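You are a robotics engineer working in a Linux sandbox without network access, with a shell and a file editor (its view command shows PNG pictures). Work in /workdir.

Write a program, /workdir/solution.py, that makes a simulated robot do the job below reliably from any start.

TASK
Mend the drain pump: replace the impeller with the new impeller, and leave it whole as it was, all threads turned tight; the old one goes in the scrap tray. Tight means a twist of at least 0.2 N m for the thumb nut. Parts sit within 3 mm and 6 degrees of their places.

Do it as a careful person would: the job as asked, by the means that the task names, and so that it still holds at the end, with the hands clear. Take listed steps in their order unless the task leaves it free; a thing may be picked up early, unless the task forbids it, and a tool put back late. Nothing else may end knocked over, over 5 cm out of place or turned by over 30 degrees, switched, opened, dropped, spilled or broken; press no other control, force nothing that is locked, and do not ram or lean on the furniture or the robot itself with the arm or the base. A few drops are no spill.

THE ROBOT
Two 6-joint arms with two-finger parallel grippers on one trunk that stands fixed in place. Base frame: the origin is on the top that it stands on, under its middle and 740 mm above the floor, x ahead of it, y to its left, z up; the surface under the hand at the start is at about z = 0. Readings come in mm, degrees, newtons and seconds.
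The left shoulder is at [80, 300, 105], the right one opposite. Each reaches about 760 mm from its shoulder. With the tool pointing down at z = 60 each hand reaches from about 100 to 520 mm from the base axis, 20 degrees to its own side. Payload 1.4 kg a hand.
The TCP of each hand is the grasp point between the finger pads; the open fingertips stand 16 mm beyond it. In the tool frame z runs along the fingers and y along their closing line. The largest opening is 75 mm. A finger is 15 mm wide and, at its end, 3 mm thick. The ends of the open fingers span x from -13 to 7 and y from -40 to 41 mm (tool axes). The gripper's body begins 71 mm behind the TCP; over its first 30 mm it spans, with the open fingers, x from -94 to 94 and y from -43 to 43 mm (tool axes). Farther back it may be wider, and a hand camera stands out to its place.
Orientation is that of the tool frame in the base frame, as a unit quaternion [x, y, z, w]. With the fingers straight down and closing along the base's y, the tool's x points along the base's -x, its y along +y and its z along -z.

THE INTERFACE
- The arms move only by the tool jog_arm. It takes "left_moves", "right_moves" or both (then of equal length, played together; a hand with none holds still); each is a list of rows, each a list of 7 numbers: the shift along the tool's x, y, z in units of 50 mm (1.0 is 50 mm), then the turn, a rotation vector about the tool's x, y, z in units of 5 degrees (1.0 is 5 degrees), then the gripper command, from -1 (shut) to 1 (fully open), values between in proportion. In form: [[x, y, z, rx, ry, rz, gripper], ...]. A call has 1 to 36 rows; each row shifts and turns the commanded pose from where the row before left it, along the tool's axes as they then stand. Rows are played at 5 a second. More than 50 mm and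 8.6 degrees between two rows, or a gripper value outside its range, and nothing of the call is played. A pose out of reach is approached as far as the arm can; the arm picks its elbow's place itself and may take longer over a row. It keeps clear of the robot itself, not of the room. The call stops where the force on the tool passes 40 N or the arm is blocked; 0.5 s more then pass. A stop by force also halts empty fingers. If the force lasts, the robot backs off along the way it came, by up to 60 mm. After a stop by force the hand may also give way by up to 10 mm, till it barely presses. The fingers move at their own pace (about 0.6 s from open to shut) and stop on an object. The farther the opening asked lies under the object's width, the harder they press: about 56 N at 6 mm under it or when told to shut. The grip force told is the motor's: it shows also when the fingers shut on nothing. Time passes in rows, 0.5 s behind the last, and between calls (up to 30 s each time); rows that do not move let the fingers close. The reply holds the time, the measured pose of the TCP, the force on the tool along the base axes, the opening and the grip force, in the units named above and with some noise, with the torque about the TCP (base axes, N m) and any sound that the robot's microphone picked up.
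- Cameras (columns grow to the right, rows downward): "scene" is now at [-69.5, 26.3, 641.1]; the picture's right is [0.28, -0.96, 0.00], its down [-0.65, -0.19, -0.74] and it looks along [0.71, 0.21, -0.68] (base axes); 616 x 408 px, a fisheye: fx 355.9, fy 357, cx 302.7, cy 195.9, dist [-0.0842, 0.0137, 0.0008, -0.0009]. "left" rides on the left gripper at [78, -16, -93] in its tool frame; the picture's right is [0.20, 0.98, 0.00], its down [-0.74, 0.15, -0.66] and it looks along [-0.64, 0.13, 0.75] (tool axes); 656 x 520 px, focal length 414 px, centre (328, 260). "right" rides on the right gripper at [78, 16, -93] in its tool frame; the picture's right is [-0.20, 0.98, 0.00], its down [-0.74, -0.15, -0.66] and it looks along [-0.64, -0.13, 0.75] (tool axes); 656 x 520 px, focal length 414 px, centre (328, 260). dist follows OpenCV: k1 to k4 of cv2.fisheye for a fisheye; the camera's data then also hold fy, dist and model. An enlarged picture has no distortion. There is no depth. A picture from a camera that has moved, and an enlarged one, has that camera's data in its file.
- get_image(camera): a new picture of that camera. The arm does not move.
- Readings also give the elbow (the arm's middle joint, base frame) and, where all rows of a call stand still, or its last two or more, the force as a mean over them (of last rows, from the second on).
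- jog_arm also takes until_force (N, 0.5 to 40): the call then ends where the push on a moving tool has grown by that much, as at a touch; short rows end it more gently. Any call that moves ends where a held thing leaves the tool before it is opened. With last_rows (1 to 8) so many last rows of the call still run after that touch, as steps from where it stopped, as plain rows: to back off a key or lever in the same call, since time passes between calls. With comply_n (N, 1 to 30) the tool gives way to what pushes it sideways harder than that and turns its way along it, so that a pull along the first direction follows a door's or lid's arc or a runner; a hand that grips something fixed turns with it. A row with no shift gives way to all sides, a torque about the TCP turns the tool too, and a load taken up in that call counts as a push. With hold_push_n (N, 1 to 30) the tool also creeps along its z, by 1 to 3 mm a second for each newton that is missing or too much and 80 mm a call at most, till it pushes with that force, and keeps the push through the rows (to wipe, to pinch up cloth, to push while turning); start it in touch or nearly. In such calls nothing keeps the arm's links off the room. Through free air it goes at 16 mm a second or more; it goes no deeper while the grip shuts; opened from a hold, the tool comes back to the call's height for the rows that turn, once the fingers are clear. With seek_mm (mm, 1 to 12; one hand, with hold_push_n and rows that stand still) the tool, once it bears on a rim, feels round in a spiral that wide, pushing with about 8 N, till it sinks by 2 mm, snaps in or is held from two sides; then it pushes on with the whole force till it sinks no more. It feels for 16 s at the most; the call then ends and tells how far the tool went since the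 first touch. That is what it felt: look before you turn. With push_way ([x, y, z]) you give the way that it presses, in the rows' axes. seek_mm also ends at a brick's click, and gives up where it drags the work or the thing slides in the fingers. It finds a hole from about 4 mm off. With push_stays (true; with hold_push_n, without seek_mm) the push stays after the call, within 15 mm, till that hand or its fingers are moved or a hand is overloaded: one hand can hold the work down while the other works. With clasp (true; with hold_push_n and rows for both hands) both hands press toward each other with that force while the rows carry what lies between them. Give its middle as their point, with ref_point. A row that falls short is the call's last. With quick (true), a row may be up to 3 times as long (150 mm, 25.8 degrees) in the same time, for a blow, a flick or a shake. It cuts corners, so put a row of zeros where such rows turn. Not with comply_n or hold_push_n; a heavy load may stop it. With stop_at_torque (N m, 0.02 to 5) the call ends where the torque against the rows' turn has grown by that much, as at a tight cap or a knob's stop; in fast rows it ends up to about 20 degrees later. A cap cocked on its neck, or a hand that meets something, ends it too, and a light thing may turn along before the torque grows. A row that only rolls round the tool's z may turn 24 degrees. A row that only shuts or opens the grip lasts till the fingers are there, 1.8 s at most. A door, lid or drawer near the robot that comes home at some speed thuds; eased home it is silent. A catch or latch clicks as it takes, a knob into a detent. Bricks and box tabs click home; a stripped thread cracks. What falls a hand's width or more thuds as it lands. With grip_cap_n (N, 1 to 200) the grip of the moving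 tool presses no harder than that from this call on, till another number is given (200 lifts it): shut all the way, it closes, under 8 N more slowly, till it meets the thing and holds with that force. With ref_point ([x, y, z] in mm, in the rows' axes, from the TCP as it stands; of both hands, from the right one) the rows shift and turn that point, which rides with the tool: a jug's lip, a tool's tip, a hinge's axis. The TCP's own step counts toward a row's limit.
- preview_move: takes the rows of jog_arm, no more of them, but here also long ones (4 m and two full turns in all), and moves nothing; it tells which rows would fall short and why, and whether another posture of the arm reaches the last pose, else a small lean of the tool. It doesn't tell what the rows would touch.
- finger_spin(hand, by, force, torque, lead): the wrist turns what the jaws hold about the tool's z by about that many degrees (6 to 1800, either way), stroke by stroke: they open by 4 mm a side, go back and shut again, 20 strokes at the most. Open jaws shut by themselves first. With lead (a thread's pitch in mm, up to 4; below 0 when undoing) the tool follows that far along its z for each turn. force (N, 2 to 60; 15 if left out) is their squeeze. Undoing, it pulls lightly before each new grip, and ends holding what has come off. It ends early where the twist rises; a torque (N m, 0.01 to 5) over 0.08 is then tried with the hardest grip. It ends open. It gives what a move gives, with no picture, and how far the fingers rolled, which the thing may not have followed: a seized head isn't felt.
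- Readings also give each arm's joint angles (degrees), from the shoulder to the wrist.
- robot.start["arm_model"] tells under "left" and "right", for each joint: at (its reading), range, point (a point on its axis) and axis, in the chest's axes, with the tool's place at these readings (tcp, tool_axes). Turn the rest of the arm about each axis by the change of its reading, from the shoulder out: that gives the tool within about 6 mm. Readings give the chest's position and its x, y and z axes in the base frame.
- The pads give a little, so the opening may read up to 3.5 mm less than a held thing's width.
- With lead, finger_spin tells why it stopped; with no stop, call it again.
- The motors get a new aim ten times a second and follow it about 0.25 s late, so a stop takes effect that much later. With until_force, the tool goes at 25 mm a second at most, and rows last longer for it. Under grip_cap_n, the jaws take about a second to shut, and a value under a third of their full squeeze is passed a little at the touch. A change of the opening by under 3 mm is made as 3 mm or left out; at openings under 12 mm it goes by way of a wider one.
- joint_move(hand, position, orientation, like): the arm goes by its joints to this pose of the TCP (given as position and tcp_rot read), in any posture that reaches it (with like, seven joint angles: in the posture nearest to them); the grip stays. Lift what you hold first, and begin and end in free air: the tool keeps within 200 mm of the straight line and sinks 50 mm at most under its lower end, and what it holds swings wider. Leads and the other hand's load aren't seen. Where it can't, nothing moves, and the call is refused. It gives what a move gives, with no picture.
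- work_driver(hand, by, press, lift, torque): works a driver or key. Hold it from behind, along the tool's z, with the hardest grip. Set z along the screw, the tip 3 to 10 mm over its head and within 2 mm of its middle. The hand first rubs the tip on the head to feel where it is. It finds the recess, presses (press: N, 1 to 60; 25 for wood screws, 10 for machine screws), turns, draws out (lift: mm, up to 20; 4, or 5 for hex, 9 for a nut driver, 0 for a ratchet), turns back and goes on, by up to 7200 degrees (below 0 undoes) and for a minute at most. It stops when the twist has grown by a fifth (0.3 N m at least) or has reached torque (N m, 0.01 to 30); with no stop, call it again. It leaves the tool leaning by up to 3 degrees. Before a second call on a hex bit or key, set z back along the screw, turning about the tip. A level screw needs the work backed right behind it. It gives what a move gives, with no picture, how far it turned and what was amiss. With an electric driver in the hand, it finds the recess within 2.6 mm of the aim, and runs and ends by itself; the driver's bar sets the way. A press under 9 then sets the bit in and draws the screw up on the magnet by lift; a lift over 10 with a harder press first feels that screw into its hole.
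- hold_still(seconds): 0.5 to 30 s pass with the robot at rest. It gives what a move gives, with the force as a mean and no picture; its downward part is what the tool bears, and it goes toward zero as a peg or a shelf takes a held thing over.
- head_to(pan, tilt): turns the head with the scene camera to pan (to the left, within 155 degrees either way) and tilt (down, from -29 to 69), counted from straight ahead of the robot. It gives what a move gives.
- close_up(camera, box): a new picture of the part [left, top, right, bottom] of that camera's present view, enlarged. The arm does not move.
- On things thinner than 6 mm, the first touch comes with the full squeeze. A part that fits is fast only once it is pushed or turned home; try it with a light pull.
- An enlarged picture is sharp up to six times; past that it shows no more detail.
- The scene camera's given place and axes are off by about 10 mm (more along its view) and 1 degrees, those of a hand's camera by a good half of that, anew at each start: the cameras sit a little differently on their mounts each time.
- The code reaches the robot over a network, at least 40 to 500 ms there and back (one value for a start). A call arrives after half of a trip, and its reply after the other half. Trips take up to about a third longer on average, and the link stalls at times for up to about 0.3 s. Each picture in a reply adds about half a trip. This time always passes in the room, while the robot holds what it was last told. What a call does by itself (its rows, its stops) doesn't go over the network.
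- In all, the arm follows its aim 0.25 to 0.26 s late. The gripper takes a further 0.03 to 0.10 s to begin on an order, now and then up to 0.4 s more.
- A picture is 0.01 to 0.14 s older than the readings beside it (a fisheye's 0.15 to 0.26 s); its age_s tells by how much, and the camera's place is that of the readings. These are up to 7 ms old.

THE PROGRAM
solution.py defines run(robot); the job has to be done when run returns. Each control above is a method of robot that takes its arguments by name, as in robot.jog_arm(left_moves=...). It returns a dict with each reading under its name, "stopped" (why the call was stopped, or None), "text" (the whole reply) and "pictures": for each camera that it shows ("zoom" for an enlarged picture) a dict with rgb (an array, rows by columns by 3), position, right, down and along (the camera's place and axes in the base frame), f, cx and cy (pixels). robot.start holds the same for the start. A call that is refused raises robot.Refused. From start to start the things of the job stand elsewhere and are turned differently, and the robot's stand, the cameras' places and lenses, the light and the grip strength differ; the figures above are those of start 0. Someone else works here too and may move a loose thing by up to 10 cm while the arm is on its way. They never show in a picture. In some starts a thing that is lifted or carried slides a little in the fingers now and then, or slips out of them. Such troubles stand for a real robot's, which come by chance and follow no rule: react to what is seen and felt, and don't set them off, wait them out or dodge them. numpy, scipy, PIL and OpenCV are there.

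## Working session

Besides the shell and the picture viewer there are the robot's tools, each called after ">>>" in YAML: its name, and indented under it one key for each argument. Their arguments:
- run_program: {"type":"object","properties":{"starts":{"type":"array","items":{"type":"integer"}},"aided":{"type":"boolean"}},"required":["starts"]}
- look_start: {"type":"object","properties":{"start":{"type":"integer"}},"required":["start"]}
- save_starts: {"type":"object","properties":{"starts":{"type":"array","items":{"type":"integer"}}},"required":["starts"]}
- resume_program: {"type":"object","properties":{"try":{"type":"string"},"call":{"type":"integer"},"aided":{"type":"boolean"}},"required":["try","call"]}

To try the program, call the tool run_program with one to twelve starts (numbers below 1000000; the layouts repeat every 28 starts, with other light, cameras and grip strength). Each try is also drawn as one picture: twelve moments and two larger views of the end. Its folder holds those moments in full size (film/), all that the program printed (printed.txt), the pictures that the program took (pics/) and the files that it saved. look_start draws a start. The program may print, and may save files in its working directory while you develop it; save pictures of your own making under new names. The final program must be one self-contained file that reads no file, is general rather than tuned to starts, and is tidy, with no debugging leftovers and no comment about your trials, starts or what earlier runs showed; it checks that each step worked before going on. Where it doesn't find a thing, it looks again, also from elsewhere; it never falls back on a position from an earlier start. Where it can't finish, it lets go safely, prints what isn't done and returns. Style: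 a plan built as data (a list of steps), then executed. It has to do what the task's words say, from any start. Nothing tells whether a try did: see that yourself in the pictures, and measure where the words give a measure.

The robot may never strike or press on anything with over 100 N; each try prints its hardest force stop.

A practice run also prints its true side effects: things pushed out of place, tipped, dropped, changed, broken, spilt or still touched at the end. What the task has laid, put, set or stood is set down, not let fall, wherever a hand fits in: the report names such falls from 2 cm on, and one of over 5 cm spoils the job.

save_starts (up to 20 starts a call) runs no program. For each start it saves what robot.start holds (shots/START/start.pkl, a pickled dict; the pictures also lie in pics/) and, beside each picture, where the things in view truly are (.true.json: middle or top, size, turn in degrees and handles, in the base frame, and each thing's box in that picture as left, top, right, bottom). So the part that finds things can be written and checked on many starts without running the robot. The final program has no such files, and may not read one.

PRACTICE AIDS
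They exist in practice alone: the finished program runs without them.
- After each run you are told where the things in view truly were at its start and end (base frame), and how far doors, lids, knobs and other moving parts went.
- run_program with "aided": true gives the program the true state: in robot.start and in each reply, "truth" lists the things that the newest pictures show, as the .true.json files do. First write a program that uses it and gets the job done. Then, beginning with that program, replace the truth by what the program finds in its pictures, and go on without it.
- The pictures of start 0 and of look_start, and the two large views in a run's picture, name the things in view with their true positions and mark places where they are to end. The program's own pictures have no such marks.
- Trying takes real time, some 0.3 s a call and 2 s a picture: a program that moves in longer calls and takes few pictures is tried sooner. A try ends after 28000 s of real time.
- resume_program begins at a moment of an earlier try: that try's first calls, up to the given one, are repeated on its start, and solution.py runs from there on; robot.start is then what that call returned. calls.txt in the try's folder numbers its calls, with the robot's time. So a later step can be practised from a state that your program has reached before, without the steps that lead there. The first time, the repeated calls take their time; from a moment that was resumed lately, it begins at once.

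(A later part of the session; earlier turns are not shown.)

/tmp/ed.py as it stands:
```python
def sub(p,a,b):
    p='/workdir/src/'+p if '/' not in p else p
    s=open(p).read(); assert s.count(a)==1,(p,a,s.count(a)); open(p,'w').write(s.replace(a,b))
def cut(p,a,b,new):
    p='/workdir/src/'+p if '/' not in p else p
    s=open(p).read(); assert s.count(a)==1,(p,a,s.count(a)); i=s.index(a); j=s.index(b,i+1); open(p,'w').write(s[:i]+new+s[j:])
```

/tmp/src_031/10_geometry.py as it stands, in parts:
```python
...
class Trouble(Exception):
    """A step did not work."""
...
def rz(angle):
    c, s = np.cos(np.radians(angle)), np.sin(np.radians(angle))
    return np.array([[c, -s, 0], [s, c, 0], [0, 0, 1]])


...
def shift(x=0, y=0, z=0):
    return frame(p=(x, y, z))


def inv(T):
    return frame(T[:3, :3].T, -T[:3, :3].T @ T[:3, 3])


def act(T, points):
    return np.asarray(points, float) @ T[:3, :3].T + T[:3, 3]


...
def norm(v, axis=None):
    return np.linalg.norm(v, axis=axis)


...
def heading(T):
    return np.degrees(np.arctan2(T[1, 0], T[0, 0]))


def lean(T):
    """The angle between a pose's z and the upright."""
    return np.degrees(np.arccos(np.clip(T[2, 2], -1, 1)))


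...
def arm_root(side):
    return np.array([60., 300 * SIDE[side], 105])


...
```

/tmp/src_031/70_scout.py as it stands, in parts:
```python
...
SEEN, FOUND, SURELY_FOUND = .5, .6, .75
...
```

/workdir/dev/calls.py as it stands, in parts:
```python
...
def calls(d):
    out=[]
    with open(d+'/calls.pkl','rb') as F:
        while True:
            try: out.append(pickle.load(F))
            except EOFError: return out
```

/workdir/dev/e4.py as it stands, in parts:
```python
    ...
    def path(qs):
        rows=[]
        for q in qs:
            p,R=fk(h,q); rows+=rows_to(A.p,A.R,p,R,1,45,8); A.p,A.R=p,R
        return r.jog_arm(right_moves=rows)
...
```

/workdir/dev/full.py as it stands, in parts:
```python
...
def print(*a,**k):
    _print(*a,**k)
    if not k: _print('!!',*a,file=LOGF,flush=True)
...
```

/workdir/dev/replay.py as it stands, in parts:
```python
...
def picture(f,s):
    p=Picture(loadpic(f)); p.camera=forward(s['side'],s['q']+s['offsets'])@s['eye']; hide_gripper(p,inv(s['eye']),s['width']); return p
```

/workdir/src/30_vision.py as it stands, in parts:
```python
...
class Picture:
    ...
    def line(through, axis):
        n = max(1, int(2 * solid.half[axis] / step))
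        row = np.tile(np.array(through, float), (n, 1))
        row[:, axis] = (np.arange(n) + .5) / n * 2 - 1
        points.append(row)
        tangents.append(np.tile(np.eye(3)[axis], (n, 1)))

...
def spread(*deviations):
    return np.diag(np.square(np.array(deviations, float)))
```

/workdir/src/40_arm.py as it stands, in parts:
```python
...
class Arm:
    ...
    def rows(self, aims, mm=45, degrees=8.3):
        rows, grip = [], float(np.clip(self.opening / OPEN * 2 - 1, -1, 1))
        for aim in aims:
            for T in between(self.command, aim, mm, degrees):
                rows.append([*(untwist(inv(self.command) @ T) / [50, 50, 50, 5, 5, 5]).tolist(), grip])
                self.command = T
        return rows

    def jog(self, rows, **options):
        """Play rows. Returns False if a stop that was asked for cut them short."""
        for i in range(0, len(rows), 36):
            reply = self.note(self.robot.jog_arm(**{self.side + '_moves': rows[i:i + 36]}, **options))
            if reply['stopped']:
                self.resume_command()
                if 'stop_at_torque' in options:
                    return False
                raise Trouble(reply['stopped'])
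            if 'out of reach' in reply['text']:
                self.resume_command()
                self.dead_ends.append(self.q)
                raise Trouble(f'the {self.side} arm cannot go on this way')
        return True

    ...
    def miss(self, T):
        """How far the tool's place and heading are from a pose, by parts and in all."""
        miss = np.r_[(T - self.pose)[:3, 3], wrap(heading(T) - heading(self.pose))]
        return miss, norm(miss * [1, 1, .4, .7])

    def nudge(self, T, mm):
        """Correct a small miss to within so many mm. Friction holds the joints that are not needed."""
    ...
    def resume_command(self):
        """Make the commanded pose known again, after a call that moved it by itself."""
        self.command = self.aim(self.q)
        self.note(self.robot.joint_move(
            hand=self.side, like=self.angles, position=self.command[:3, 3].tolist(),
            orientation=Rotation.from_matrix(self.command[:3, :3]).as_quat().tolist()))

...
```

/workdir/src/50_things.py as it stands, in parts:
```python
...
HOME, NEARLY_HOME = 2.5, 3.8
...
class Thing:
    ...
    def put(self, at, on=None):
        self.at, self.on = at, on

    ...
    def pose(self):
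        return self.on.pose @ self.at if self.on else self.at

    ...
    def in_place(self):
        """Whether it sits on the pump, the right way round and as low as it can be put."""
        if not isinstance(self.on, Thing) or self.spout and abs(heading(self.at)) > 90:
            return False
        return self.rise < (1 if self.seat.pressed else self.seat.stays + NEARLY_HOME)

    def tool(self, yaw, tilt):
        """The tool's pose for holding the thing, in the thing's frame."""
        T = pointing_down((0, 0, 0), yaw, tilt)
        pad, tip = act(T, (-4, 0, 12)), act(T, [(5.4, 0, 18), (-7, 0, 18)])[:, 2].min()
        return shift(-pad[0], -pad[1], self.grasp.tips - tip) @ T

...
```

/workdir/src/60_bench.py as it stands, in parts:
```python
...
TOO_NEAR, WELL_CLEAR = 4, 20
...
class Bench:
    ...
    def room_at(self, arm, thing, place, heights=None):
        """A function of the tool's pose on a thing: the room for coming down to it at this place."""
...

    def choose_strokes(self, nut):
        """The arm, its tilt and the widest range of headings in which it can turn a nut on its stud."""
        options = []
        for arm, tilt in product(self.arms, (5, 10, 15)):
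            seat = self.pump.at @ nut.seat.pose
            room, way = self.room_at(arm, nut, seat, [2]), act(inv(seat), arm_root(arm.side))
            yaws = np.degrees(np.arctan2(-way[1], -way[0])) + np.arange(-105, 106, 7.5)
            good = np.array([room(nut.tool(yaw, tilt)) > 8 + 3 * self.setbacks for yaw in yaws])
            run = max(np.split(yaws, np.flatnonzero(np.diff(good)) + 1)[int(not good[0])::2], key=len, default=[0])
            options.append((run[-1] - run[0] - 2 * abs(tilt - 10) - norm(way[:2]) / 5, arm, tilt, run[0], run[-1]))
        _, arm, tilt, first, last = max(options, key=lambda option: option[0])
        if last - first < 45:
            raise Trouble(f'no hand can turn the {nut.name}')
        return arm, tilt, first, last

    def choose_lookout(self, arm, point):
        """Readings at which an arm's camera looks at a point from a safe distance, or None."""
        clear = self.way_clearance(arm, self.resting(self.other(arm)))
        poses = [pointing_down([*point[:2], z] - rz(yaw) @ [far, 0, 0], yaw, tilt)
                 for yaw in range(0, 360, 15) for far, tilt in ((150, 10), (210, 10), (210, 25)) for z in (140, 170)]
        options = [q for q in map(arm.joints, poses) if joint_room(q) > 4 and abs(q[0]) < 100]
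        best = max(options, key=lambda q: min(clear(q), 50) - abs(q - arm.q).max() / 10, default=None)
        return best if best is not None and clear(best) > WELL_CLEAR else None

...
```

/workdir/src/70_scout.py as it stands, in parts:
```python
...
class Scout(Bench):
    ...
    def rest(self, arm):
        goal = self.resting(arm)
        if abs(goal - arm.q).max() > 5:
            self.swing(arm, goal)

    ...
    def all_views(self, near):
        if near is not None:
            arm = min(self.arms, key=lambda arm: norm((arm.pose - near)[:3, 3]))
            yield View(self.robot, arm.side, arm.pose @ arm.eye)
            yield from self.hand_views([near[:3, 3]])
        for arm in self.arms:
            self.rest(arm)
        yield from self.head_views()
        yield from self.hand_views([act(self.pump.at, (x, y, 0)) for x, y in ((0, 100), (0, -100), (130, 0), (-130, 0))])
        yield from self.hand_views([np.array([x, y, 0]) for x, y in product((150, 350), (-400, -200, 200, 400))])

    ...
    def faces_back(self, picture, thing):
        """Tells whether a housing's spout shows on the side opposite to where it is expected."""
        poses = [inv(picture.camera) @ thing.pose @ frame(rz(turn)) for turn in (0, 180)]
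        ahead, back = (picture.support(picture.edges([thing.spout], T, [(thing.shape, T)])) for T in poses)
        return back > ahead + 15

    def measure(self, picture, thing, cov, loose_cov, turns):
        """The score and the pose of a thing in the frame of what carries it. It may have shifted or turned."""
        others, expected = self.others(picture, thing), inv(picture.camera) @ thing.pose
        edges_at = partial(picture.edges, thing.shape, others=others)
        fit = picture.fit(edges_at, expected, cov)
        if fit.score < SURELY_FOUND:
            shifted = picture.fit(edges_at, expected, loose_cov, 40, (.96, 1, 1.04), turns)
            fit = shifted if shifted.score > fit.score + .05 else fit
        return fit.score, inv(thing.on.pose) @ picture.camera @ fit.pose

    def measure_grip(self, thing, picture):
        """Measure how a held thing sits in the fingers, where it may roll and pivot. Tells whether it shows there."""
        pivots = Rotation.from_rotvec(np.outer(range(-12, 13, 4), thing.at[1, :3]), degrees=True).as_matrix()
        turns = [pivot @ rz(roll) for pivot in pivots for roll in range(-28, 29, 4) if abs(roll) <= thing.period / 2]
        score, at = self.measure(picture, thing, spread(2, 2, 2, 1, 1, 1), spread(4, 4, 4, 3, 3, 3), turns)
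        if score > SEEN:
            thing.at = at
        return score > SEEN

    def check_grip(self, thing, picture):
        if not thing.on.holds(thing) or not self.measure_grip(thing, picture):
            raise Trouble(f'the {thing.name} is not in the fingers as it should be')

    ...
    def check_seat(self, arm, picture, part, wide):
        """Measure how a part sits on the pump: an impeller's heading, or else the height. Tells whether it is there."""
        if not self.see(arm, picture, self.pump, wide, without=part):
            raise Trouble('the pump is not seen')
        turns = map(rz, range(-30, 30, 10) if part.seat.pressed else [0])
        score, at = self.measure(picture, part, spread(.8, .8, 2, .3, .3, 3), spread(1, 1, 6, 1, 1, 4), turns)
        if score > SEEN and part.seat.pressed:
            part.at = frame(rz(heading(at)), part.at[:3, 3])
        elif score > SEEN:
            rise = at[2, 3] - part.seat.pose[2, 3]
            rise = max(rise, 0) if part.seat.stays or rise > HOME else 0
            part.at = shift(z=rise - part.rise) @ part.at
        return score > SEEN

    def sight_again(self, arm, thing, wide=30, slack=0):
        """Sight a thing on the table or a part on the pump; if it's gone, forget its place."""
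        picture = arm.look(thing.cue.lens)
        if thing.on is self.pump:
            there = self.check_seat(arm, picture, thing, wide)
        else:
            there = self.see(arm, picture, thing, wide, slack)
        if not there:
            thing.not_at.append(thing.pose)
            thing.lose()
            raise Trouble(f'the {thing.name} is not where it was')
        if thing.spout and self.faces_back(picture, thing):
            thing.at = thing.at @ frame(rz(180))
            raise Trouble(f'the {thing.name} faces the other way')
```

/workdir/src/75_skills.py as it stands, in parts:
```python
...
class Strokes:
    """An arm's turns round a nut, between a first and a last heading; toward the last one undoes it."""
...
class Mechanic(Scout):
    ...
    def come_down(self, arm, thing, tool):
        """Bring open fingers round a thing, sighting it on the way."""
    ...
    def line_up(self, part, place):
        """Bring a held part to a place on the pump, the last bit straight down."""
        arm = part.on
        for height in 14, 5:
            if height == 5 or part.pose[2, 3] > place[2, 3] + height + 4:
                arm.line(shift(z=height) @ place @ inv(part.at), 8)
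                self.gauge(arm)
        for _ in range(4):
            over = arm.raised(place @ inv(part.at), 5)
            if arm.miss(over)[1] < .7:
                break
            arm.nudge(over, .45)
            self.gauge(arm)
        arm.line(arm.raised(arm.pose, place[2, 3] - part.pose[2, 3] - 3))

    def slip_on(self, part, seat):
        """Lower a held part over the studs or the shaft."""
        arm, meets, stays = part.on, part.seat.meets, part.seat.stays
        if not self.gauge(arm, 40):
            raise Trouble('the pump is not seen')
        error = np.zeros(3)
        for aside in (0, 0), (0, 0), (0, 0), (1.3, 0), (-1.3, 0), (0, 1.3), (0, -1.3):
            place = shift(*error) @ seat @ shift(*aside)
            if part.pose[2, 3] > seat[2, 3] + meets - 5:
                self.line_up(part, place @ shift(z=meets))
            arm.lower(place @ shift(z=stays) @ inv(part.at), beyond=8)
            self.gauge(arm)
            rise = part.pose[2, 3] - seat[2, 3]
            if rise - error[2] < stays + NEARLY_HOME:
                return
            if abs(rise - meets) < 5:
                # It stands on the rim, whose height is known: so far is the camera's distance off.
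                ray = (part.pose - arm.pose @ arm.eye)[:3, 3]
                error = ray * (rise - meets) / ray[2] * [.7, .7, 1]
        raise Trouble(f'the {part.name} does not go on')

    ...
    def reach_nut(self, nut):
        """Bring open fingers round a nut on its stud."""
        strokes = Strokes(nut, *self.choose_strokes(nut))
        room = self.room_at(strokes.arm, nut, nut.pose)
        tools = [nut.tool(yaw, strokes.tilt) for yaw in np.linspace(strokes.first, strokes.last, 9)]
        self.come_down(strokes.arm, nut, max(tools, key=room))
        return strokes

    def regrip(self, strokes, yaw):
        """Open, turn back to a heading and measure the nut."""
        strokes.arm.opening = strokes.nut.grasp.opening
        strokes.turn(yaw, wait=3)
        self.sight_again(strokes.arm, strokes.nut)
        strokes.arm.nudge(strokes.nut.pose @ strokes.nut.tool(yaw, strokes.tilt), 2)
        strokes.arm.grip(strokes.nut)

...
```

```bash
cd /workdir && sed -n 649,670p runs/032_start15/log.txt | cut -c1-400; sed -n 817,910p runs/032_start15/log.txt | cut -c1-250 | grep -v -E "get_image|> gauge"
```

```text
==== STEP 11 fit new impeller at call 321 t641.7 wall 1085
  > choose_grasp new impeller  
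  < choose_grasp ['right', (array([-0., -1., 33.]), -90)]
  > come_down right new impeller 
#322 t646.8 jog_ar r n14 [164.9, -263.3, 86.1] F [4.0, 1.4, 1.5] [-0.05, -0.08, -0.02] w 31.9 0.1 
#323 get_image {'camera': 'right'}
   fit 323.1 sight score 0.13 n 146 moved [ 0.91 -0.12 -0.01  0.03  0.03 -1.04] sd [0.52 1.   2.64 0.91 0.99 2.78] 0.1s
   fit 323.2 sight score 0.94 n 144 moved [11.62 -1.03  2.    0.02 -0.49  0.29] sd [0.23 0.47 1.33 0.67 0.69 0.7 ] 0.7s
#324 t649.6 jog_ar r n3 [157.7, -267.0, 57.0] F [0.0, 0.8, 1.3] [0.07, 0.07, -0.04] w 31.9 0.1  right hand out of reach, approached as far as the arm can: row 3 (row 3: the arm would meet the robot's body; short by 8.0 mm and 0.0 degrees)
#325 t650.8 joint_ r n0 [157.7, -266.7, 57.2] F [0.1, -0.3, 0.5] [0.03, -0.04, 0.01] w 31.9 0.1 {'like': [-17.1, -21.5, 0.0, 142.3, 71.4, 79.1, 42.1]}
!! fit new impeller: the right arm cannot go on this way
  > recover
  > withdraw left
  > withdraw right
#326 t652.1 jog_ar r n2 [156.7, -266.4, 74.7] F [-0.3, -0.4, -3.1] [-0.04, -0.04, 0.01] w 31.9 0.0 
  > choose_grasp new impeller  
  < choose_grasp ['right', (array([-1.,  1., 33.]), -50)]
  > come_down right new impeller 
#327 t654.8 jog_ar r n6 [156.6, -270.0, 89.1] F [-5.2, -0.4, -2.6] [-0.02, -0.07, -0.05] w 31.9 0.1 
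#328 get_image {'camera': 'right'}
   fit 328.1 sight score 0.99 n 150 moved [-0.21 -1.21  1.14 -0.31 -0.05  0.09] sd [0.15 0.23 1.14 0.68 0.81 0.67] 0.1s
#329 t657.2 jog_ar r n3 [155.1, -269.5, 53.2] F [0.7, 1.0, 3.3] [-0.02, 0.16, -0.05] w 31.9 0.1 
==== STEP 12 fit volute at call 401 t777.5 wall 1346
  > choose_grasp volute  
  < choose_grasp ['left', (array([-6.,  0., 26.]), 180)]
  > come_down left volute 
#402 t784.1 jog_ar r n18 [225.2, -396.2, 151.9] F [3.2, -1.2, 3.0] [0.05, 0.07, 0.06] w 31.9 0.1 
#403 t786.0 jog_ar l n5 [362.7, 341.0, 78.8] F [-7.0, -0.6, -1.5] [0.0, 0.12, 0.01] w 75.0 0.1 
   fit 404.1 sight score 0.91 n 419 moved [-0.06 -0.18 -0.54  0.16  0.19  0.02] sd [0.29 0.14 0.29 0.3  0.2  0.11] 1.1s
#405 t788.2 jog_ar l n2 [362.2, 337.3, 52.2] F [0.4, 1.6, 3.6] [-0.03, 0.09, -0.06] w 75.0 0.1 
   fit 406.1 sight score 0.87 n 507 moved [ 0.33 -0.29 -0.38 -0.09  0.02 -0.11] sd [0.21 0.1  0.19 0.21 0.14 0.1 ] 1.1s
#407 t791.0 jog_ar l n4 [361.8, 337.4, 24.5] F [0.6, 0.0, 1.8] [-0.03, 0.07, -0.01] w 75.0 0.0 
   fit 408.1 sight score 0.83 n 556 moved [ 0.71  0.22 -0.62 -0.06 -0.02 -0.02] sd [0.2  0.09 0.14 0.19 0.11 0.09] 1.3s
#409 t793.0 jog_ar l n1 [361.7, 338.0, 24.2] F [-3.2, -0.2, -0.3] [-0.03, 0.0, 0.01] w 75.0 0.1 
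#410 t794.1 jog_ar l n1 [362.2, 338.6, 23.7] F [2.6, -1.2, 2.0] [0.04, 0.11, 0.04] w 75.0 0.0 
#411 t795.2 jog_ar l n1 [364.3, 339.1, 23.6] F [-0.1, -0.7, 1.3] [0.0, 0.08, 0.02] w 75.0 0.1 
#412 t796.5 jog_ar l n1 [364.1, 339.0, 22.7] F [-0.7, -1.3, 1.5] [0.02, 0.01, -0.01] w 55.2 46.4 
#413 t797.6 jog_ar l n1 [358.4, 338.1, 30.6] F [0.1, 1.0, -3.3] [-0.03, -0.1, -0.01] w 55.2 46.2 
  > lift_off left volute 
#414 t799.8 jog_ar l n6 [362.0, 338.9, 76.1] F [-4.6, -0.9, -5.0] [0.0, -0.14, 0.05] w 54.9 46.0 
   fit 415.1 measure score 0.17 n 526 moved [-0.49 -0.92 -0.64  0.05  0.16 -0.31] sd [0.49 0.25 0.33 0.48 0.29 0.26] 1.2s
   fit 415.2 measure score 0.30 n 506 moved [ -2.12  -0.04 -13.83   1.3   -7.53   1.06] sd [0.26 0.17 0.35 0.37 0.25 0.2 ] 12.9s
!! fit volute: the volute is not in the fingers as it should be
  > recover
  > withdraw left
   fit 416.1 measure score 0.17 n 527 moved [-0.71 -0.9  -0.54  0.1   0.41 -0.25] sd [0.49 0.25 0.33 0.49 0.32 0.26] 0.9s
   fit 416.2 measure score 0.31 n 510 moved [ -1.93  -0.03 -14.38   1.04  -6.72   1.17] sd [0.28 0.17 0.35 0.37 0.24 0.2 ] 22.8s
  > choose_spin volute  
  < choose_spin [np.float64(84.71013317487903), (array([370., 350.,   0.]), -30)]
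  > carry volute 
#417 t820.5 jog_ar l n14 [363.1, 343.6, 76.3] F [0.8, 0.9, 1.6] [0.04, 0.08, -0.04] w 54.9 45.9 
  > set_down volute 
   fit 418.1 measure score 0.18 n 530 moved [-1.53 -1.02  0.71  0.2  -0.99 -0.22] sd [0.46 0.25 0.32 0.48 0.29 0.27] 0.8s
   fit 418.2 measure score 0.36 n 510 moved [ -1.88  -0.04 -14.44   0.82  -6.63   1.2 ] sd [0.26 0.16 0.31 0.35 0.23 0.17] 23.5s
#419 t829.6 jog_ar l n1 [362.6, 343.9, 70.3] F [2.0, 0.2, 2.2] [0.06, 0.1, -0.01] w 54.9 46.0 
#420 t830.7 jog_ar l n1 [363.5, 344.3, 67.4] F [4.0, 0.9, 0.9] [0.07, 0.15, 0.02] w 54.9 45.7 
#421 t831.8 jog_ar l n1 [363.7, 344.5, 64.2] F [1.6, 0.7, 2.1] [0.04, 0.1, -0.03] w 54.9 45.5 
#422 t833.0 jog_ar l n1 [363.2, 343.9, 54.7] F [-2.6, -0.6, 1.2] [0.02, 0.08, 0.01] w 54.9 46.1 
#423 t834.1 jog_ar l n1 [363.0, 343.6, 45.7] F [-2.4, 0.1, 2.3] [-0.01, 0.12, 0.02] w 54.9 45.5 
#424 t835.3 jog_ar l n1 [363.2, 343.9, 42.1] F [2.8, 0.8, 9.1] [-0.11, 0.35, 0.02] w 54.9 45.7 
!! fit volute: the volute does not come down as it should
  > recover
  > withdraw left
#425 t837.0 jog_ar l n4 [361.0, 343.0, 76.1] F [-3.9, -0.8, -5.0] [0.0, -0.18, 0.0] w 54.9 46.0 
   fit 426.1 measure score 0.19 n 526 moved [-1.24 -1.04  1.31  0.16 -0.11 -0.38] sd [0.51 0.26 0.33 0.5  0.34 0.3 ] 0.3s
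   fit 426.2 measure score 0.33 n 511 moved [ -2.33  -0.03 -14.3    0.87  -5.82   1.14] sd [0.28 0.16 0.34 0.35 0.25 0.16] 29.0s
  > choose_spin volute  
  < choose_spin [np.float64(68.10086367967295), (array([370., 350.,   0.]), 30)]
  > carry volute 
#427 t850.8 jog_ar l n20 [366.4, 337.5, 78.0] F [3.6, -0.9, 2.2] [0.01, 0.16, -0.09] w 54.9 46.2 
  > set_down volute 
   fit 428.1 measure score 0.17 n 524 moved [-0.99 -0.89  0.79  0.22  0.29 -0.26] sd [0.47 0.23 0.31 0.46 0.37 0.27] 0.3s
   fit 428.2 measure score 0.25 n 521 moved [ -3.47  -0.34 -11.43   1.31  -8.55   0.76] sd [0.25 0.18 0.33 0.41 0.27 0.26] 13.9s
#429 t860.0 jog_ar l n1 [366.5, 338.5, 75.6] F [-0.3, -0.3, 1.7] [-0.04, 0.09, 0.04] w 54.9 45.9 
#430 t861.0 jog_ar l n1 [364.7, 337.3, 70.5] F [0.6, 0.3, 2.2] [0.0, 0.09, -0.03] w 54.9 45.9 
#431 t862.3 jog_ar l n1 [367.4, 338.0, 67.8] F [-0.8, 0.2, 2.3] [0.01, 0.06, -0.02] w 54.9 45.8 
#432 t863.3 jog_ar l n1 [365.1, 337.1, 55.7] F [-0.4, 0.4, 2.0] [-0.05, 0.09, -0.02] w 54.9 45.9 
#433 t864.5 jog_ar l n1 [364.1, 337.4, 46.4] F [0.0, -0.6, 2.6] [0.01, 0.14, 0.02] w 54.9 46.2 
#434 t865.6 jog_ar l n1 [365.1, 337.6, 41.8] F [1.1, 0.4, 7.0] [0.11, 0.25, 0.02] w 54.9 46.1 
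#435 t866.7 jog_ar l n1 [365.0, 338.1, 41.8] F [4.5, 0.0, 10.1] [0.09, 0.25, 0.04] w 54.9 45.9 
!! fit volute: the volute does not come down as it should
  > recover
  > withdraw left
#436 t868.4 jog_ar l n4 [361.3, 338.6, 76.6] F [1.3, -0.9, -2.9] [0.03, -0.06, 0.02] w 54.9 46.6 
   fit 437.1 measure score 0.17 n 530 moved [-0.96 -0.92  0.75  0.12  0.94 -0.27] sd [0.48 0.24 0.34 0.47 0.26 0.25] 0.3s
   fit 437.2 measure score 0.70 n 503 moved [ -0.8    0.39 -19.26   0.01  -0.34   1.29] sd [0.23 0.12 0.21 0.25 0.15 0.13] 6.9s
  > withdraw right
  > choose_spin volute  
  < choose_spin [np.float64(-3.1083885032092553), (array([256.,   5.,  65.]), -89)]
  > choose_spin volute  
  < choose_spin [np.float64(91.867864655299), (array([370., 350.,   0.]), -30)]
  > carry volute 
#438 t881.8 jog_ar l n21 [363.6, 344.5, 96.7] F [-4.2, 0.9, -2.1] [0.05, 0.14, 0.05] w 54.9 45.8 
  > set_down volute 
   fit 439.1 measure score 0.83 n 505 moved [-0.08 -0.18 -0.03  0.17  0.09 -0.29] sd [0.23 0.1  0.2  0.21 0.14 0.09] 0.7s
#440 t883.8 jog_ar l n1 [366.4, 343.3, 93.6] F [0.2, 0.6, 1.8] [0.03, 0.08, 0.01] w 54.9 45.7 
#441 t885.1 jog_ar l n1 [364.7, 343.4, 87.6] F [0.8, -0.5, 1.3] [0.1, 0.08, 0.07] w 54.9 45.7 
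#442 t886.2 jog_ar l n1 [365.8, 343.4, 85.2] F [-2.5, -1.2, -0.3] [0.01, 0.06, -0.02] w 54.9 46.2 
#443 t887.2 jog_ar l n1 [364.7, 343.3, 73.5] F [-0.7, 0.0, 1.7] [0.02, 0.12, 0.0] w 54.9 45.8 
#444 t888.3 jog_ar l n1 [365.6, 343.4, 64.3] F [-0.5, 0.2, 1.8] [-0.02, 0.06, 0.02] w 54.9 46.4 
#445 t889.4 jog_ar l n1 [364.9, 343.9, 54.8] F [3.2, -0.5, 2.1] [0.0, 0.17, 0.04] w 54.9 45.8 
#446 t890.5 jog_ar l n1 [364.9, 344.1, 51.3] F [0.3, -0.7, 2.1] [-0.03, 0.11, 0.06] w 54.9 46.2 
#447 t891.7 jog_ar l n1 [362.8, 343.1, 46.6] F [-3.5, -1.0, 1.0] [0.01, 0.11, 0.03] w 54.9 45.7 
#448 t892.9 jog_ar l n1 [365.3, 343.9, 44.5] F [-4.3, -0.5, 0.0] [0.01, 0.08, 0.09] w 54.9 45.7 
#449 t894.0 jog_ar l n1 [365.2, 343.8, 42.0] F [2.9, -0.4, 5.4] [-0.06, 0.19, 0.02] w 54.9 45.8 
#450 t895.1 jog_ar l n1 [365.1, 344.2, 41.7] F [4.1, 0.3, 11.1] [-0.17, 0.29, 0.0] w 54.9 46.2 
```

```bash
cd /workdir && sed -n 270,300p runs/032_start7/log.txt | cut -c1-250 | grep -v -E "get_image|> gauge"; sed -n 247,280p runs/032_start14/log.txt | cut -c1-250 | grep -v -E "get_image|> gauge"; cat dev/t_grip.py
```

```text
==== STEP 6 unscrew second thumb nut at call 122 t246.2 wall 531
  > choose_strokes second thumb nut
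  < choose_strokes ['left', 5, np.float64(-65.54225029943225), np.float64(129.45774970056775)]
  > come_down left second thumb nut 
#123 t249.6 jog_ar l n11 [216.5, -18.7, 203.0] F [-1.4, 0.2, -1.0] [0.02, 0.08, 0.06] w 41.5 0.0 
   fit 124.1 sight score 0.88 n 321 moved [ 1.88  2.82  0.73  0.3  -0.28  0.18] sd [0.18 0.4  0.32 0.18 0.1  0.21] 0.4s
#125 t252.0 jog_ar l n5 [251.6, 4.1, 173.2] F [-7.0, 8.4, -6.9] [-0.13, 0.0, 0.07] w 41.5 0.1 
  > check_seat left  second thumb nut 
   fit 126.1 sight score 0.85 n 240 moved [-0.77 -2.33  1.07 -0.05  0.08  0.17] sd [0.24 0.32 0.36 0.15 0.11 0.25] 0.5s
   fit 126.2 measure score 0.87 n 123 moved [ 0.13  0.34 -1.01 -0.02  0.02 -0.  ] sd [0.38 0.31 0.59 0.29 0.29 3.  ] 0.1s
  < seat True 0.0 [([250.0, 4.0, 132.0], -90.0)]
!! unscrew second thumb nut: the second thumb nut has to be taken another way
  > recover
  > withdraw left
  > withdraw right
  > choose_strokes second thumb nut
  < choose_strokes ['left', 10, np.float64(-50.542250299432254), np.float64(114.45774970056775)]
  > come_down left second thumb nut 
#127 t254.7 jog_ar l n5 [251.6, 5.7, 173.2] F [4.0, -6.8, 3.9] [0.11, 0.0, 0.08] w 41.5 0.1 
  > check_seat left  second thumb nut 
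   fit 128.1 sight score 0.88 n 183 moved [-0.19  0.8   0.42 -0.11 -0.17  0.46] sd [0.31 0.33 0.35 0.15 0.12 0.25] 0.4s
   fit 128.2 measure score 0.84 n 128 moved [ 0.42  0.04 -1.08 -0.01  0.05  0.  ] sd [0.47 0.19 0.53 0.29 0.29 3.  ] 0.1s
  < seat True 0.0 [([250.0, 4.0, 132.0], -90.0)]
#129 t256.5 jog_ar l n3 [251.2, 3.3, 149.3] F [3.9, -2.9, 2.0] [0.06, 0.04, -0.07] w 41.5 0.1 
  > check_seat left  second thumb nut 
   fit 130.1 sight score 0.84 n 216 moved [ 1.   -1.46 -0.32 -0.05  0.01 -0.1 ] sd [0.24 0.26 0.21 0.12 0.1  0.19] 0.4s
==== STEP 6 unscrew second thumb nut at call 113 t232.0 wall 507
  > choose_strokes second thumb nut
  < choose_strokes ['left', 5, np.float64(-64.52361191720357), np.float64(130.47638808279643)]
  > come_down left second thumb nut 
#114 t235.3 jog_ar l n11 [198.7, -39.2, 202.0] F [0.0, -0.3, -0.7] [0.0, 0.03, -0.12] w 41.9 0.0 
   fit 115.1 sight score 0.24 n 157 moved [ 1.82  2.07  1.39  0.29 -0.51 -0.36] sd [0.8  1.49 2.29 0.58 0.2  0.89] 0.1s
   fit 115.2 sight score 0.85 n 171 moved [ 4.14  8.86 -0.24  0.89 -0.27  0.08] sd [0.33 0.7  0.82 0.35 0.11 0.44] 1.1s
#116 t237.5 jog_ar l n2 [251.8, 2.8, 170.3] F [-3.0, 4.9, -3.0] [-0.1, -0.06, -0.03] w 41.9 0.1 
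  > check_seat left  second thumb nut 
   fit 117.1 sight score 0.79 n 181 moved [-2.1  -3.45  0.54 -0.59  0.11  0.03] sd [0.25 0.45 0.46 0.22 0.1  0.27] 1.9s
   fit 117.2 measure score 0.87 n 130 moved [ 0.41 -0.14 -0.67  0.02  0.01  0.  ] sd [0.33 0.3  0.58 0.29 0.29 3.  ] 0.2s
  < seat True 0.0 [([250.0, 4.0, 132.0], -90.0)]
!! unscrew second thumb nut: the second thumb nut has to be taken another way
  > recover
  > withdraw left
  > withdraw right
  > choose_strokes second thumb nut
  < choose_strokes ['left', 10, np.float64(-49.52361191720357), np.float64(115.47638808279643)]
  > come_down left second thumb nut 
#118 t239.3 jog_ar l n2 [249.1, 4.8, 170.2] F [3.2, -6.6, 3.6] [0.11, 0.06, 0.08] w 41.9 0.1 
  > check_seat left  second thumb nut 
   fit 119.1 sight score 0.79 n 182 moved [ 0.96  0.87  0.55  0.18 -0.13  0.03] sd [0.24 0.46 0.38 0.21 0.11 0.26] 1.4s
   fit 119.2 measure score 0.82 n 137 moved [ 0.5  -0.27 -0.44  0.02  0.02 -0.  ] sd [0.36 0.31 0.54 0.29 0.29 3.  ] 0.2s
  < seat True 0.0 [([250.0, 4.0, 132.0], -90.0)]
#120 t241.1 jog_ar l n3 [248.6, 5.5, 145.9] F [3.4, -4.3, 2.3] [0.05, 0.06, 0.03] w 41.9 0.2 
  > check_seat left  second thumb nut 
   fit 121.1 sight score 0.70 n 271 moved [ 0.04 -0.16  0.29  0.13  0.    0.05] sd [0.2  0.38 0.23 0.16 0.09 0.22] 0.6s
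   fit 121.2 sight score 0.70 n 271 moved [ 0.04 -0.16  0.29  0.13  0.    0.05] sd [0.2  0.38 0.23 0.16 0.09 0.22] 2.9s
   fit 121.3 measure score 0.79 n 154 moved [ 0.62 -0.08 -0.39  0.01  0.05  0.  ] sd [0.35 0.29 0.38 0.28 0.29 3.  ] 0.1s
import sys,re; sys.path.insert(0,'/workdir/dev'); from replay import *
def cases(d):
    P=pics(d); S={s['n']:s for s in load(d+'/sight.pkl')}; name=None; n=None; sc=None
    for l in open(d+'/log.txt'):
        if l.startswith('==== STEP'): name=next((k for k in the_things() if k in l and k!='pump'),None)
        elif 'get_image' in l: n=int(l.split()[0][1:]); sc=0
        elif ' measure score' in l: sc=max(sc,float(l.split()[4]))
        elif l.startswith('    miss') and n in S and sc>.72:
            v=np.array(l.split('[')[1].split(']')[0].split(),float); yield d,n,name,P[n],S[n],v,sc
class A: pass
if __name__=='__main__':
  rng=np.random.default_rng(0); from collections import defaultdict; R=defaultdict(list)
  C=[c for d in sys.argv[3:] for c in cases(d) if re.search(sys.argv[2],c[2])]; print(len(C)); ims=[]
  for i in rng.integers(0,len(C),int(sys.argv[1])):
    d,n,name,f,s,v,sc=C[i]; m=Mechanic.__new__(Mechanic); m.things=the_things(); m.pump=m.things['pump']; m.pump.put(s['place'])
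    arm=A(); arm.pose=forward(s['side'],s['q']+s['offsets']); t=m.things[name]; at=inv(arm.pose)@s['place']@t.seat.pose@twist(v)
    p=picture(f,s); roll,tilt=rng.uniform(-25,25),rng.uniform(-13,13); sh=rng.normal(0,2.5,3)*[1,.2,1]
    t.put(shift(*sh)@shift(-4,0,12)@frame(ry(tilt))@shift(4,0,-12)@at@frame(rz(roll)),arm); t0=time.time(); ok=m.measure_grip(t,p); dt=time.time()-t0
    ok2=m.measure_grip(t,p)
    e=untwist(inv(at)@t.at); e[5]=wrap(e[5],t.period) if t.period>10 else 0; good=ok and norm(e[:3])<2 and norm(e[3:])<3.5; R[name[-4:]].append(good)
    if not good: print(d[-10:],n,name,f'{sc:.2f} roll {roll:.0f} tilt {tilt:.0f}',sh,ok,ok2,e,f'{dt:.1f}s'); ims.append(overlay(p,partial(p.edges,t.shape),inv(p.camera)@arm.pose@at))
  print({k:(sum(v),len(v)) for k,v in R.items()})
  if ims: sheet(ims[:6],'/tmp/m2.png')
```

```bash
cd /workdir && cat dev/ed.py && cp -r src /tmp/src_032 && PYTHONPATH=dev python - <<'E'
from ed import *
sub('40_arm.py',"""                self.resume_command()
                if 'stop_at_torque' in options:
                    return False
""","""                self.resume_command()
                if 'torque grew' in reply['stopped']:
                    return False
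""")
sub('40_arm.py','''"""Play rows. Returns False if a stop that was asked for cut them short."""''','''"""Play rows. Returns False if a torque that was watched for cut them short."""''')
sub('40_arm.py','''"""Make the commanded pose known again, after a call that moved it by itself."""''','''"""Make the commanded pose known: rows only tell how it changes, and a stop moves it by itself."""''')
sub('50_things.py','''        """Whether it sits on the pump, the right way round and as low as it can be put."""
        if not isinstance(self.on, Thing) or self.spout and abs(heading(self.at)) > 90:
            return False
        return self.rise < (1 if self.seat.pressed else self.seat.stays + NEARLY_HOME)
''','''        """Whether it sits on the pump, as low as it can be put."""
        return isinstance(self.on, Thing) and self.rise < (1 if self.seat.pressed else self.seat.stays + NEARLY_HOME)
''')
sub('70_scout.py','''            rise = max(rise, 0) if part.seat.stays or rise > HOME else 0
            part.at = shift(z=rise - part.rise) @ part.at
''','''            part.at = shift(z=max(rise, 0) if part.seat.stays or rise > HOME else 0) @ part.seat.pose
''')
sub('70_scout.py',"if thing.spout and self.faces_back(picture, thing):","if thing.spout and not thing.on and self.faces_back(picture, thing):")
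sub('75_skills.py','''        for arm in self.arms:
            self.rest(arm)
        arms = sorted(''','''        for arm in self.arms:
            arm.resume_command()
            self.rest(arm)
        arms = sorted(''')
E
grep -h -o "stopped in row [0-9]* ([a-z]* hand): [^;(]*" runs/03*/log.txt | sed 's/row [0-9]*//; s/at [0-9]* N//' | sort | uniq -c; python - <<'E'
import sys; sys.path.insert(0,'/workdir/dev'); from calls import calls
print({e['stopped'] for n,name,k,e in calls('/workdir/runs/032_start29') if e.get('stopped')})
E
```

```text
def sub(p,a,b):
    p='/workdir/src/'+p if '/' not in p else p
    s=open(p).read(); assert s.count(a)==1,(p,a,s.count(a)); open(p,'w').write(s.replace(a,b))
def cut(p,a,b,new):
    p='/workdir/src/'+p if '/' not in p else p
    s=open(p).read(); assert s.count(a)==1,(p,a,s.count(a)); i=s.index(a); j=s.index(b,i+1); open(p,'w').write(s[:i]+new+s[j:])
     30 stopped in  (left hand): the force on the tool passed its limit  
      2 stopped in  (left hand): the held thing left the tool
     14 stopped in  (left hand): the torque grew by the amount asked
      6 stopped in  (right hand): the torque grew by the amount asked
{'stopped in row 7 (left hand): the force on the tool passed its limit at 41 N (the readings are from after the stop); the commanded pose is now the measured one', 'stopped in row 7 (left hand): the force on the tool passed its limit at 45 N (the readings are from after the stop); the commanded pose is now the measured one', 'stopped in row 7 (left hand): the force on the tool passed its limit at 42 N (the readings are from after the stop); the commanded pose is now the measured one', 'stopped in row 7 (left hand): the force on the tool passed its limit at 44 N (the readings are from after the stop); the commanded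 pose is now the measured one', 'stopped in row 3 (left hand): the torque grew by the amount asked; the commanded pose is now the measured one', 'stopped in row 7 (left hand): the force on the tool passed its limit at 40 N (the readings are from after the stop); the commanded pose is now the measured one'}
```

```bash
cd /workdir && PYTHONPATH=dev python - <<'E'
from ed import *
cut('60_bench.py','    def choose_strokes(self, nut):','    def choose_lookout','''    def choose_strokes(self, nut):
        """The arm and tilt with the widest range of headings for turning a nut; that range, and a heading to come with."""
        options, seat = [], self.pump.at @ nut.seat.pose
        for arm, tilt in product(self.arms, (5, 10, 15)):
            turning, coming = self.room_at(arm, nut, seat, [2]), self.room_at(arm, nut, seat)
            way = act(inv(seat), arm_root(arm.side))
            yaws = np.degrees(np.arctan2(-way[1], -way[0])) + np.arange(-105, 106, 7.5)
            good = np.array([turning(nut.tool(yaw, tilt)) > 8 + 3 * self.setbacks for yaw in yaws])
            run = max(np.split(yaws, np.flatnonzero(np.diff(good)) + 1)[int(not good[0])::2], key=len, default=[0])
            room, entry = max((coming(nut.tool(yaw, tilt)), yaw) for yaw in run[::2])
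            if run[-1] - run[0] >= 45 and room > TOO_NEAR:
                merit = run[-1] - run[0] - 2 * abs(tilt - 10) - norm(way[:2]) / 5
                options.append((merit, arm, tilt, run[0], run[-1], entry))
        if not options:
            raise Trouble(f'no hand can turn the {nut.name}')
        return max(options, key=lambda option: option[0])[1:]

''')
cut('75_skills.py','        strokes = Strokes(nut, *self.choose_strokes(nut))','    def regrip','''        arm, tilt, first, last, entry = self.choose_strokes(nut)
        self.come_down(arm, nut, nut.tool(entry, tilt))
        return Strokes(nut, arm, tilt, first, last)

''')
sub('75_skills.py','''            if part.pose[2, 3] > seat[2, 3] + meets - 5:
''','''            if part.pose[2, 3] > seat[2, 3] + meets - 10:
''')
sub('75_skills.py','''            if arm.miss(over)[1] < .7:
                break
            arm.nudge(over, .45)
''','''            if lean(part.pose) > 2.5:
                arm.line(over)
            elif arm.miss(over)[1] < .7:
                break
            arm.nudge(over, .45)
''')
cut('70_scout.py','    def measure(self, picture','    def check_grip','''    def measure(self, picture, thing, cov, loose_cov, turns):
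        """The score and the pose of a thing in the frame of what carries it. It may have shifted or turned."""
        others, expected = self.others(picture, thing), inv(picture.camera) @ thing.pose
        fit = partial(picture.fit, partial(picture.edges, thing.shape, others=others), expected)
        best = fit(cov)
        for enough, *search in (SURELY_FOUND, 60), (FOUND + .05, 40, (.96, 1, 1.04), turns):
            if best.score < enough:
                shifted = fit(loose_cov, *search)
                best = shifted if shifted.score > best.score + .05 else best
        return best.score, inv(thing.on.pose) @ picture.camera @ best.pose

    def measure_grip(self, thing, picture):
        """Measure how a held thing sits in the fingers, where it may roll and pivot. Tells whether it shows there."""
        pivots = Rotation.from_rotvec(np.outer(range(-12, 13, 4), thing.at[1, :3]), degrees=True).as_matrix()
        turns = [pivot @ rz(roll) for pivot in pivots for roll in range(-28, 29, 4) if abs(roll) <= thing.period / 2]
        score, at = self.measure(picture, thing, spread(2, 2, 2, 1, 1, 1), spread(4, 4, 6, 3, 3, 3), turns)
        if score > SEEN:
            thing.at = at
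        return score > SEEN

''')
E
grep -n "def lean" -A3 src/10_geometry.py; grep -n "lean(" src/*.py; (timeout 560 python dev/t_grip.py 60 'volute|chamber' runs/032_start{29,31,60,7,8} > /tmp/g1.txt 2>&1 &) ; timeout 560 python dev/t_grip.py 150 'nut|imp' runs/032_start{29,31,60,7,8}; sleep 100; cat /tmp/g1.txt
```

```text
73:def lean(T):
74-    """The angle between a pose's z and the upright."""
75-    return np.degrees(np.arccos(np.clip(T[2, 2], -1, 1)))
76-
src/10_geometry.py:73:def lean(T):
src/75_skills.py:158:            if lean(part.pose) > 2.5:
76
32_start29 627 second thumb nut 0.87 roll 21 tilt 12 [-0.72  0.79 -1.08] True True [ 1.72 -1.38  2.35  0.28 -0.66  0.  ] 0.5s
32_start29 347 new impeller 0.77 roll -1 tilt -7 [ 1.26  0.49 -0.41] True True [ 1.66  0.54 -0.39  0.93 -4.39 -1.33] 0.5s
32_start29 490 first thumb nut 0.93 roll 1 tilt 11 [-1.9   0.71  1.82] False False [-0.62 -0.33 -1.59 -9.65 -5.59  0.  ] 0.5s
32_start60 448 first thumb nut 0.73 roll 5 tilt 9 [0.85 0.21 0.93] True True [ 1.62 -1.55  1.7  -2.68 -1.82  0.  ] 0.3s
032_start8 487 first thumb nut 0.90 roll -23 tilt 8 [-0.9  -0.95 -0.27] True True [ 1.61 -0.04  1.25 -0.57 -1.78  0.  ] 0.3s
32_start60 579 second thumb nut 0.78 roll 22 tilt -10 [-3.71  0.15 -0.27] True True [-2.77 -0.84 -2.02 -0.97  3.27  0.  ] 0.3s
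32_start29 632 second thumb nut 0.83 roll 8 tilt 12 [-0.38 -0.74  2.57] True True [ 0.94  1.21  1.3   0.95 -0.07  0.  ] 0.5s
32_start29 333 new impeller 0.75 roll 1 tilt 1 [-4.86 -0.65  2.72] True True [  4.54   2.91 -19.49  -0.94  -2.34  20.87] 1.7s
32_start31 518 first thumb nut 0.83 roll -25 tilt 7 [ 4.11 -0.64 -1.46] True True [ 1.75 -2.44  2.06 -3.04 -1.44  0.  ] 0.3s
32_start60 323 new impeller 0.91 roll 23 tilt -11 [-1.19  0.08 -3.23] True True [-0.14 -0.04  1.58 -3.61 10.21 22.76] 0.4s
32_start29 490 first thumb nut 0.93 roll 14 tilt -11 [-1.75 -0.74  3.01] False False [-1.45  3.96 -2.25  9.76  4.18  0.  ] 0.5s
032_start8 351 new impeller 0.80 roll -1 tilt 8 [ 3.24 -0.17  2.14] True True [ 2.13  3.03  1.61  3.35 -3.09 -1.46] 0.5s
32_start29 337 new impeller 0.75 roll -22 tilt 9 [ 0.5  -0.19  6.38] True True [ 1.98  1.61 -4.42 -2.84  6.66  1.5 ] 1.9s
32_start29 342 new impeller 0.74 roll -1 tilt 9 [ 1.13 -0.19 -0.55] True True [-1.69 -0.72  0.61 -1.95  4.03  0.92] 1.9s
32_start29 333 new impeller 0.75 roll 4 tilt -11 [ 0.29 -0.54 -2.51] True True [  4.74   3.   -19.67  -0.83  -2.57  20.7 ] 1.8s
32_start29 333 new impeller 0.75 roll 9 tilt 8 [ 1.41 -0.15  0.75] True True [  4.2    2.77 -19.34  -0.81  -1.62  20.67] 1.8s
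32_start60 315 new impeller 0.86 roll 25 tilt -4 [ 1.13  0.13 -0.06] True True [-0.03 -0.06  1.11 -0.59  2.98 24.71] 0.4s
32_start29 625 second thumb nut 0.82 roll -15 tilt 9 [-2.76  0.52  0.44] True True [  3.1    1.57 -12.69   3.1   -1.6    0.  ] 0.3s
32_start60 448 first thumb nut 0.73 roll -21 tilt 5 [-2.3   0.34  0.87] True True [ 1.7  -1.62  1.75 -2.53 -2.62  0.  ] 0.3s
032_start8 494 first thumb nut 0.86 roll 7 tilt 3 [ 2.97 -0.85 -2.6 ] True True [ 3.52  0.07  2.72 -0.65 -2.45  0.  ] 0.0s
032_start7 607 first thumb nut 0.73 roll -5 tilt 13 [ 0.7  -0.12 -3.56] True True [ 5.93 -1.85  5.54 -4.03 -8.13  0.  ] 0.3s
032_start8 489 first thumb nut 0.91 roll 10 tilt -9 [0.97 0.85 1.56] True True [-3.38  0.05 -2.39  1.75  4.41  0.  ] 0.3s
32_start31 512 first thumb nut 0.85 roll -8 tilt -7 [-0.99 -0.44  3.69] True True [-1.81  2.15 -1.91  2.39  1.65  0.  ] 0.2s
032_start8 482 first thumb nut 0.90 roll 24 tilt -10 [ 2.37 -0.19 -2.05] True True [-3.19  0.01 -2.27  2.08  4.03  0.  ] 0.3s
32_start31 518 first thumb nut 0.83 roll 21 tilt 8 [-1.55 -0.5   0.92] True True [ 1.23 -1.87  1.49 -2.88  0.13  0.  ] 0.3s
32_start60 330 new impeller 0.90 roll -16 tilt 2 [-3.6   1.06 -3.36] True True [ -0.02   0.01   0.16   0.07  -0.01 -15.14] 0.3s
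032_start7 356 new impeller 0.78 roll 4 tilt 13 [ 2.88 -0.19  0.4 ] True True [ 0.58  1.22  0.57  2.42 -1.21  2.22] 2.0s
32_start60 315 new impeller 0.86 roll -16 tilt 2 [ 1.92  0.51 -0.37] True True [  0.07  -0.01   0.04   0.22  -0.5  -15.13] 0.4s
032_start8 358 new impeller 0.83 roll -7 tilt 2 [ 3.21 -0.27  0.27] True True [ 0.56  0.76  0.34  1.45 -0.9  -6.52] 0.5s
032_start8 478 first thumb nut 0.81 roll 7 tilt 8 [-2.07 -0.45  2.93] True True [ 2.49 -0.24  1.91 -1.25 -1.86  0.  ] 0.2s
32_start60 317 new impeller 0.90 roll 0 tilt 8 [-3.24 -0.97 -2.62] True True [-0.35  0.08  2.1   1.43 -5.21  0.21] 0.3s
32_start60 330 new impeller 0.90 roll -7 tilt 4 [ 3.5  -0.2  -0.63] True True [-0.    0.    0.15 -0.04 -0.07 -6.46] 0.3s
32_start29 625 second thumb nut 0.82 roll 6 tilt 2 [-2.7   0.23  1.37] True True [  1.68   0.01 -14.3    1.4   -1.01   0.  ] 0.2s
32_start31 498 first thumb nut 0.83 roll 6 tilt 3 [ 0.24 -0.35 -2.94] True True [ 1.21 -1.63  1.37 -2.17 -0.8   0.  ] 0.0s
32_start60 442 first thumb nut 0.73 roll -12 tilt -13 [-1.69  0.57 -4.72] True True [-1.42  1.43 -1.44  2.25  2.11  0.  ] 0.6s
32_start31 500 first thumb nut 0.87 roll 8 tilt -7 [-1.82  0.62  0.75] True True [-1.64  1.46 -1.59  1.42  1.88  0.  ] 0.3s
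32_start29 627 second thumb nut 0.87 roll 18 tilt -5 [-0.26  0.72  1.57] True True [ 0.38 -2.74  1.13 -0.93  0.9   0.  ] 0.3s
32_start60 577 second thumb nut 0.73 roll -12 tilt 9 [ 0.71  0.4  -3.06] True True [-1.78 -0.46 -1.26 -1.76  1.13  0.  ] 0.5s
32_start29 347 new impeller 0.77 roll 6 tilt 10 [2.16 0.06 2.01] True True [-2.54 -1.29  0.87 -1.67  8.08  4.75] 1.9s
32_start29 623 second thumb nut 0.89 roll -1 tilt 5 [-3.12 -0.08  0.87] False False [-1.22 -1.53 -0.21  4.38 -3.2   0.  ] 0.4s
32_start60 330 new impeller 0.90 roll -24 tilt -8 [-6.05 -0.6   1.19] True True [ -0.45  -0.28  -2.27  -5.63   6.23 -22.66] 0.3s
32_start29 378 new impeller 0.75 roll -2 tilt -7 [0.24 0.45 2.27] True True [ 1.12  0.41 -0.09  1.27 -4.47 -1.68] 0.4s
32_start60 330 new impeller 0.90 roll 11 tilt -1 [-0.36  0.58 -2.53] True True [-0.02  0.    0.14 -0.23  0.4   8.44] 0.4s
032_start8 494 first thumb nut 0.86 roll -2 tilt 9 [ 0.73  0.05 -0.11] True True [ 1.76 -0.09  1.36 -1.26 -1.91  0.  ] 0.3s
32_start29 494 first thumb nut 0.96 roll -3 tilt 13 [-2.5   0.65  0.38] True True [ 1.34 -5.59  2.48 -2.88 -0.96  0.  ] 0.3s
32_start60 592 second thumb nut 0.75 roll -16 tilt 7 [ 0.86  0.24 -0.67] True True [ 2.29  0.56  1.74  1.86 -1.59  0.  ] 0.3s
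32_start29 494 first thumb nut 0.96 roll 17 tilt -6 [-1.71 -0.19  0.12] True True [-0.41 -2.27 -0.2   1.71 -0.74  0.  ] 0.3s
32_start31 507 first thumb nut 0.89 roll 14 tilt -8 [ 1.32  0.69 -4.54] True True [-1.66  1.79 -1.77  1.57  0.81  0.  ] 0.3s
32_start60 313 new impeller 0.86 roll -13 tilt -6 [ 0.02 -0.1  -1.89] True True [ -0.14  -0.11   1.15  -3.53   4.69 -13.09] 0.0s
32_start60 577 second thumb nut 0.73 roll -3 tilt -5 [ 0.89 -1.18  2.52] True True [-3.52 -1.07 -2.43 -2.06  3.87  0.  ] 0.3s
032_start8 478 first thumb nut 0.81 roll 25 tilt 9 [-4.33 -0.58  3.55] True True [ 2.79 -0.29  2.14 -1.87 -2.21  0.  ] 0.3s
32_start31 624 second thumb nut 0.79 roll 13 tilt -11 [-0.16 -0.3  -1.73] True True [-1.65 -2.21 -1.62 -3.03  1.64  0.  ] 0.3s
32_start31 631 second thumb nut 0.82 roll 8 tilt -8 [ 2.55 -0.53  0.6 ] True True [-1.5  -1.64 -1.37 -2.1   2.07  0.  ] 0.3s
32_start29 492 first thumb nut 0.98 roll 7 tilt -7 [-0.23 -0.   -1.76] True True [ -0.32  -2.17 -15.85   1.96   0.04   0.  ] 0.3s
{'ller': (np.int64(51), 71), ' nut': (np.int64(45), 79)}
```

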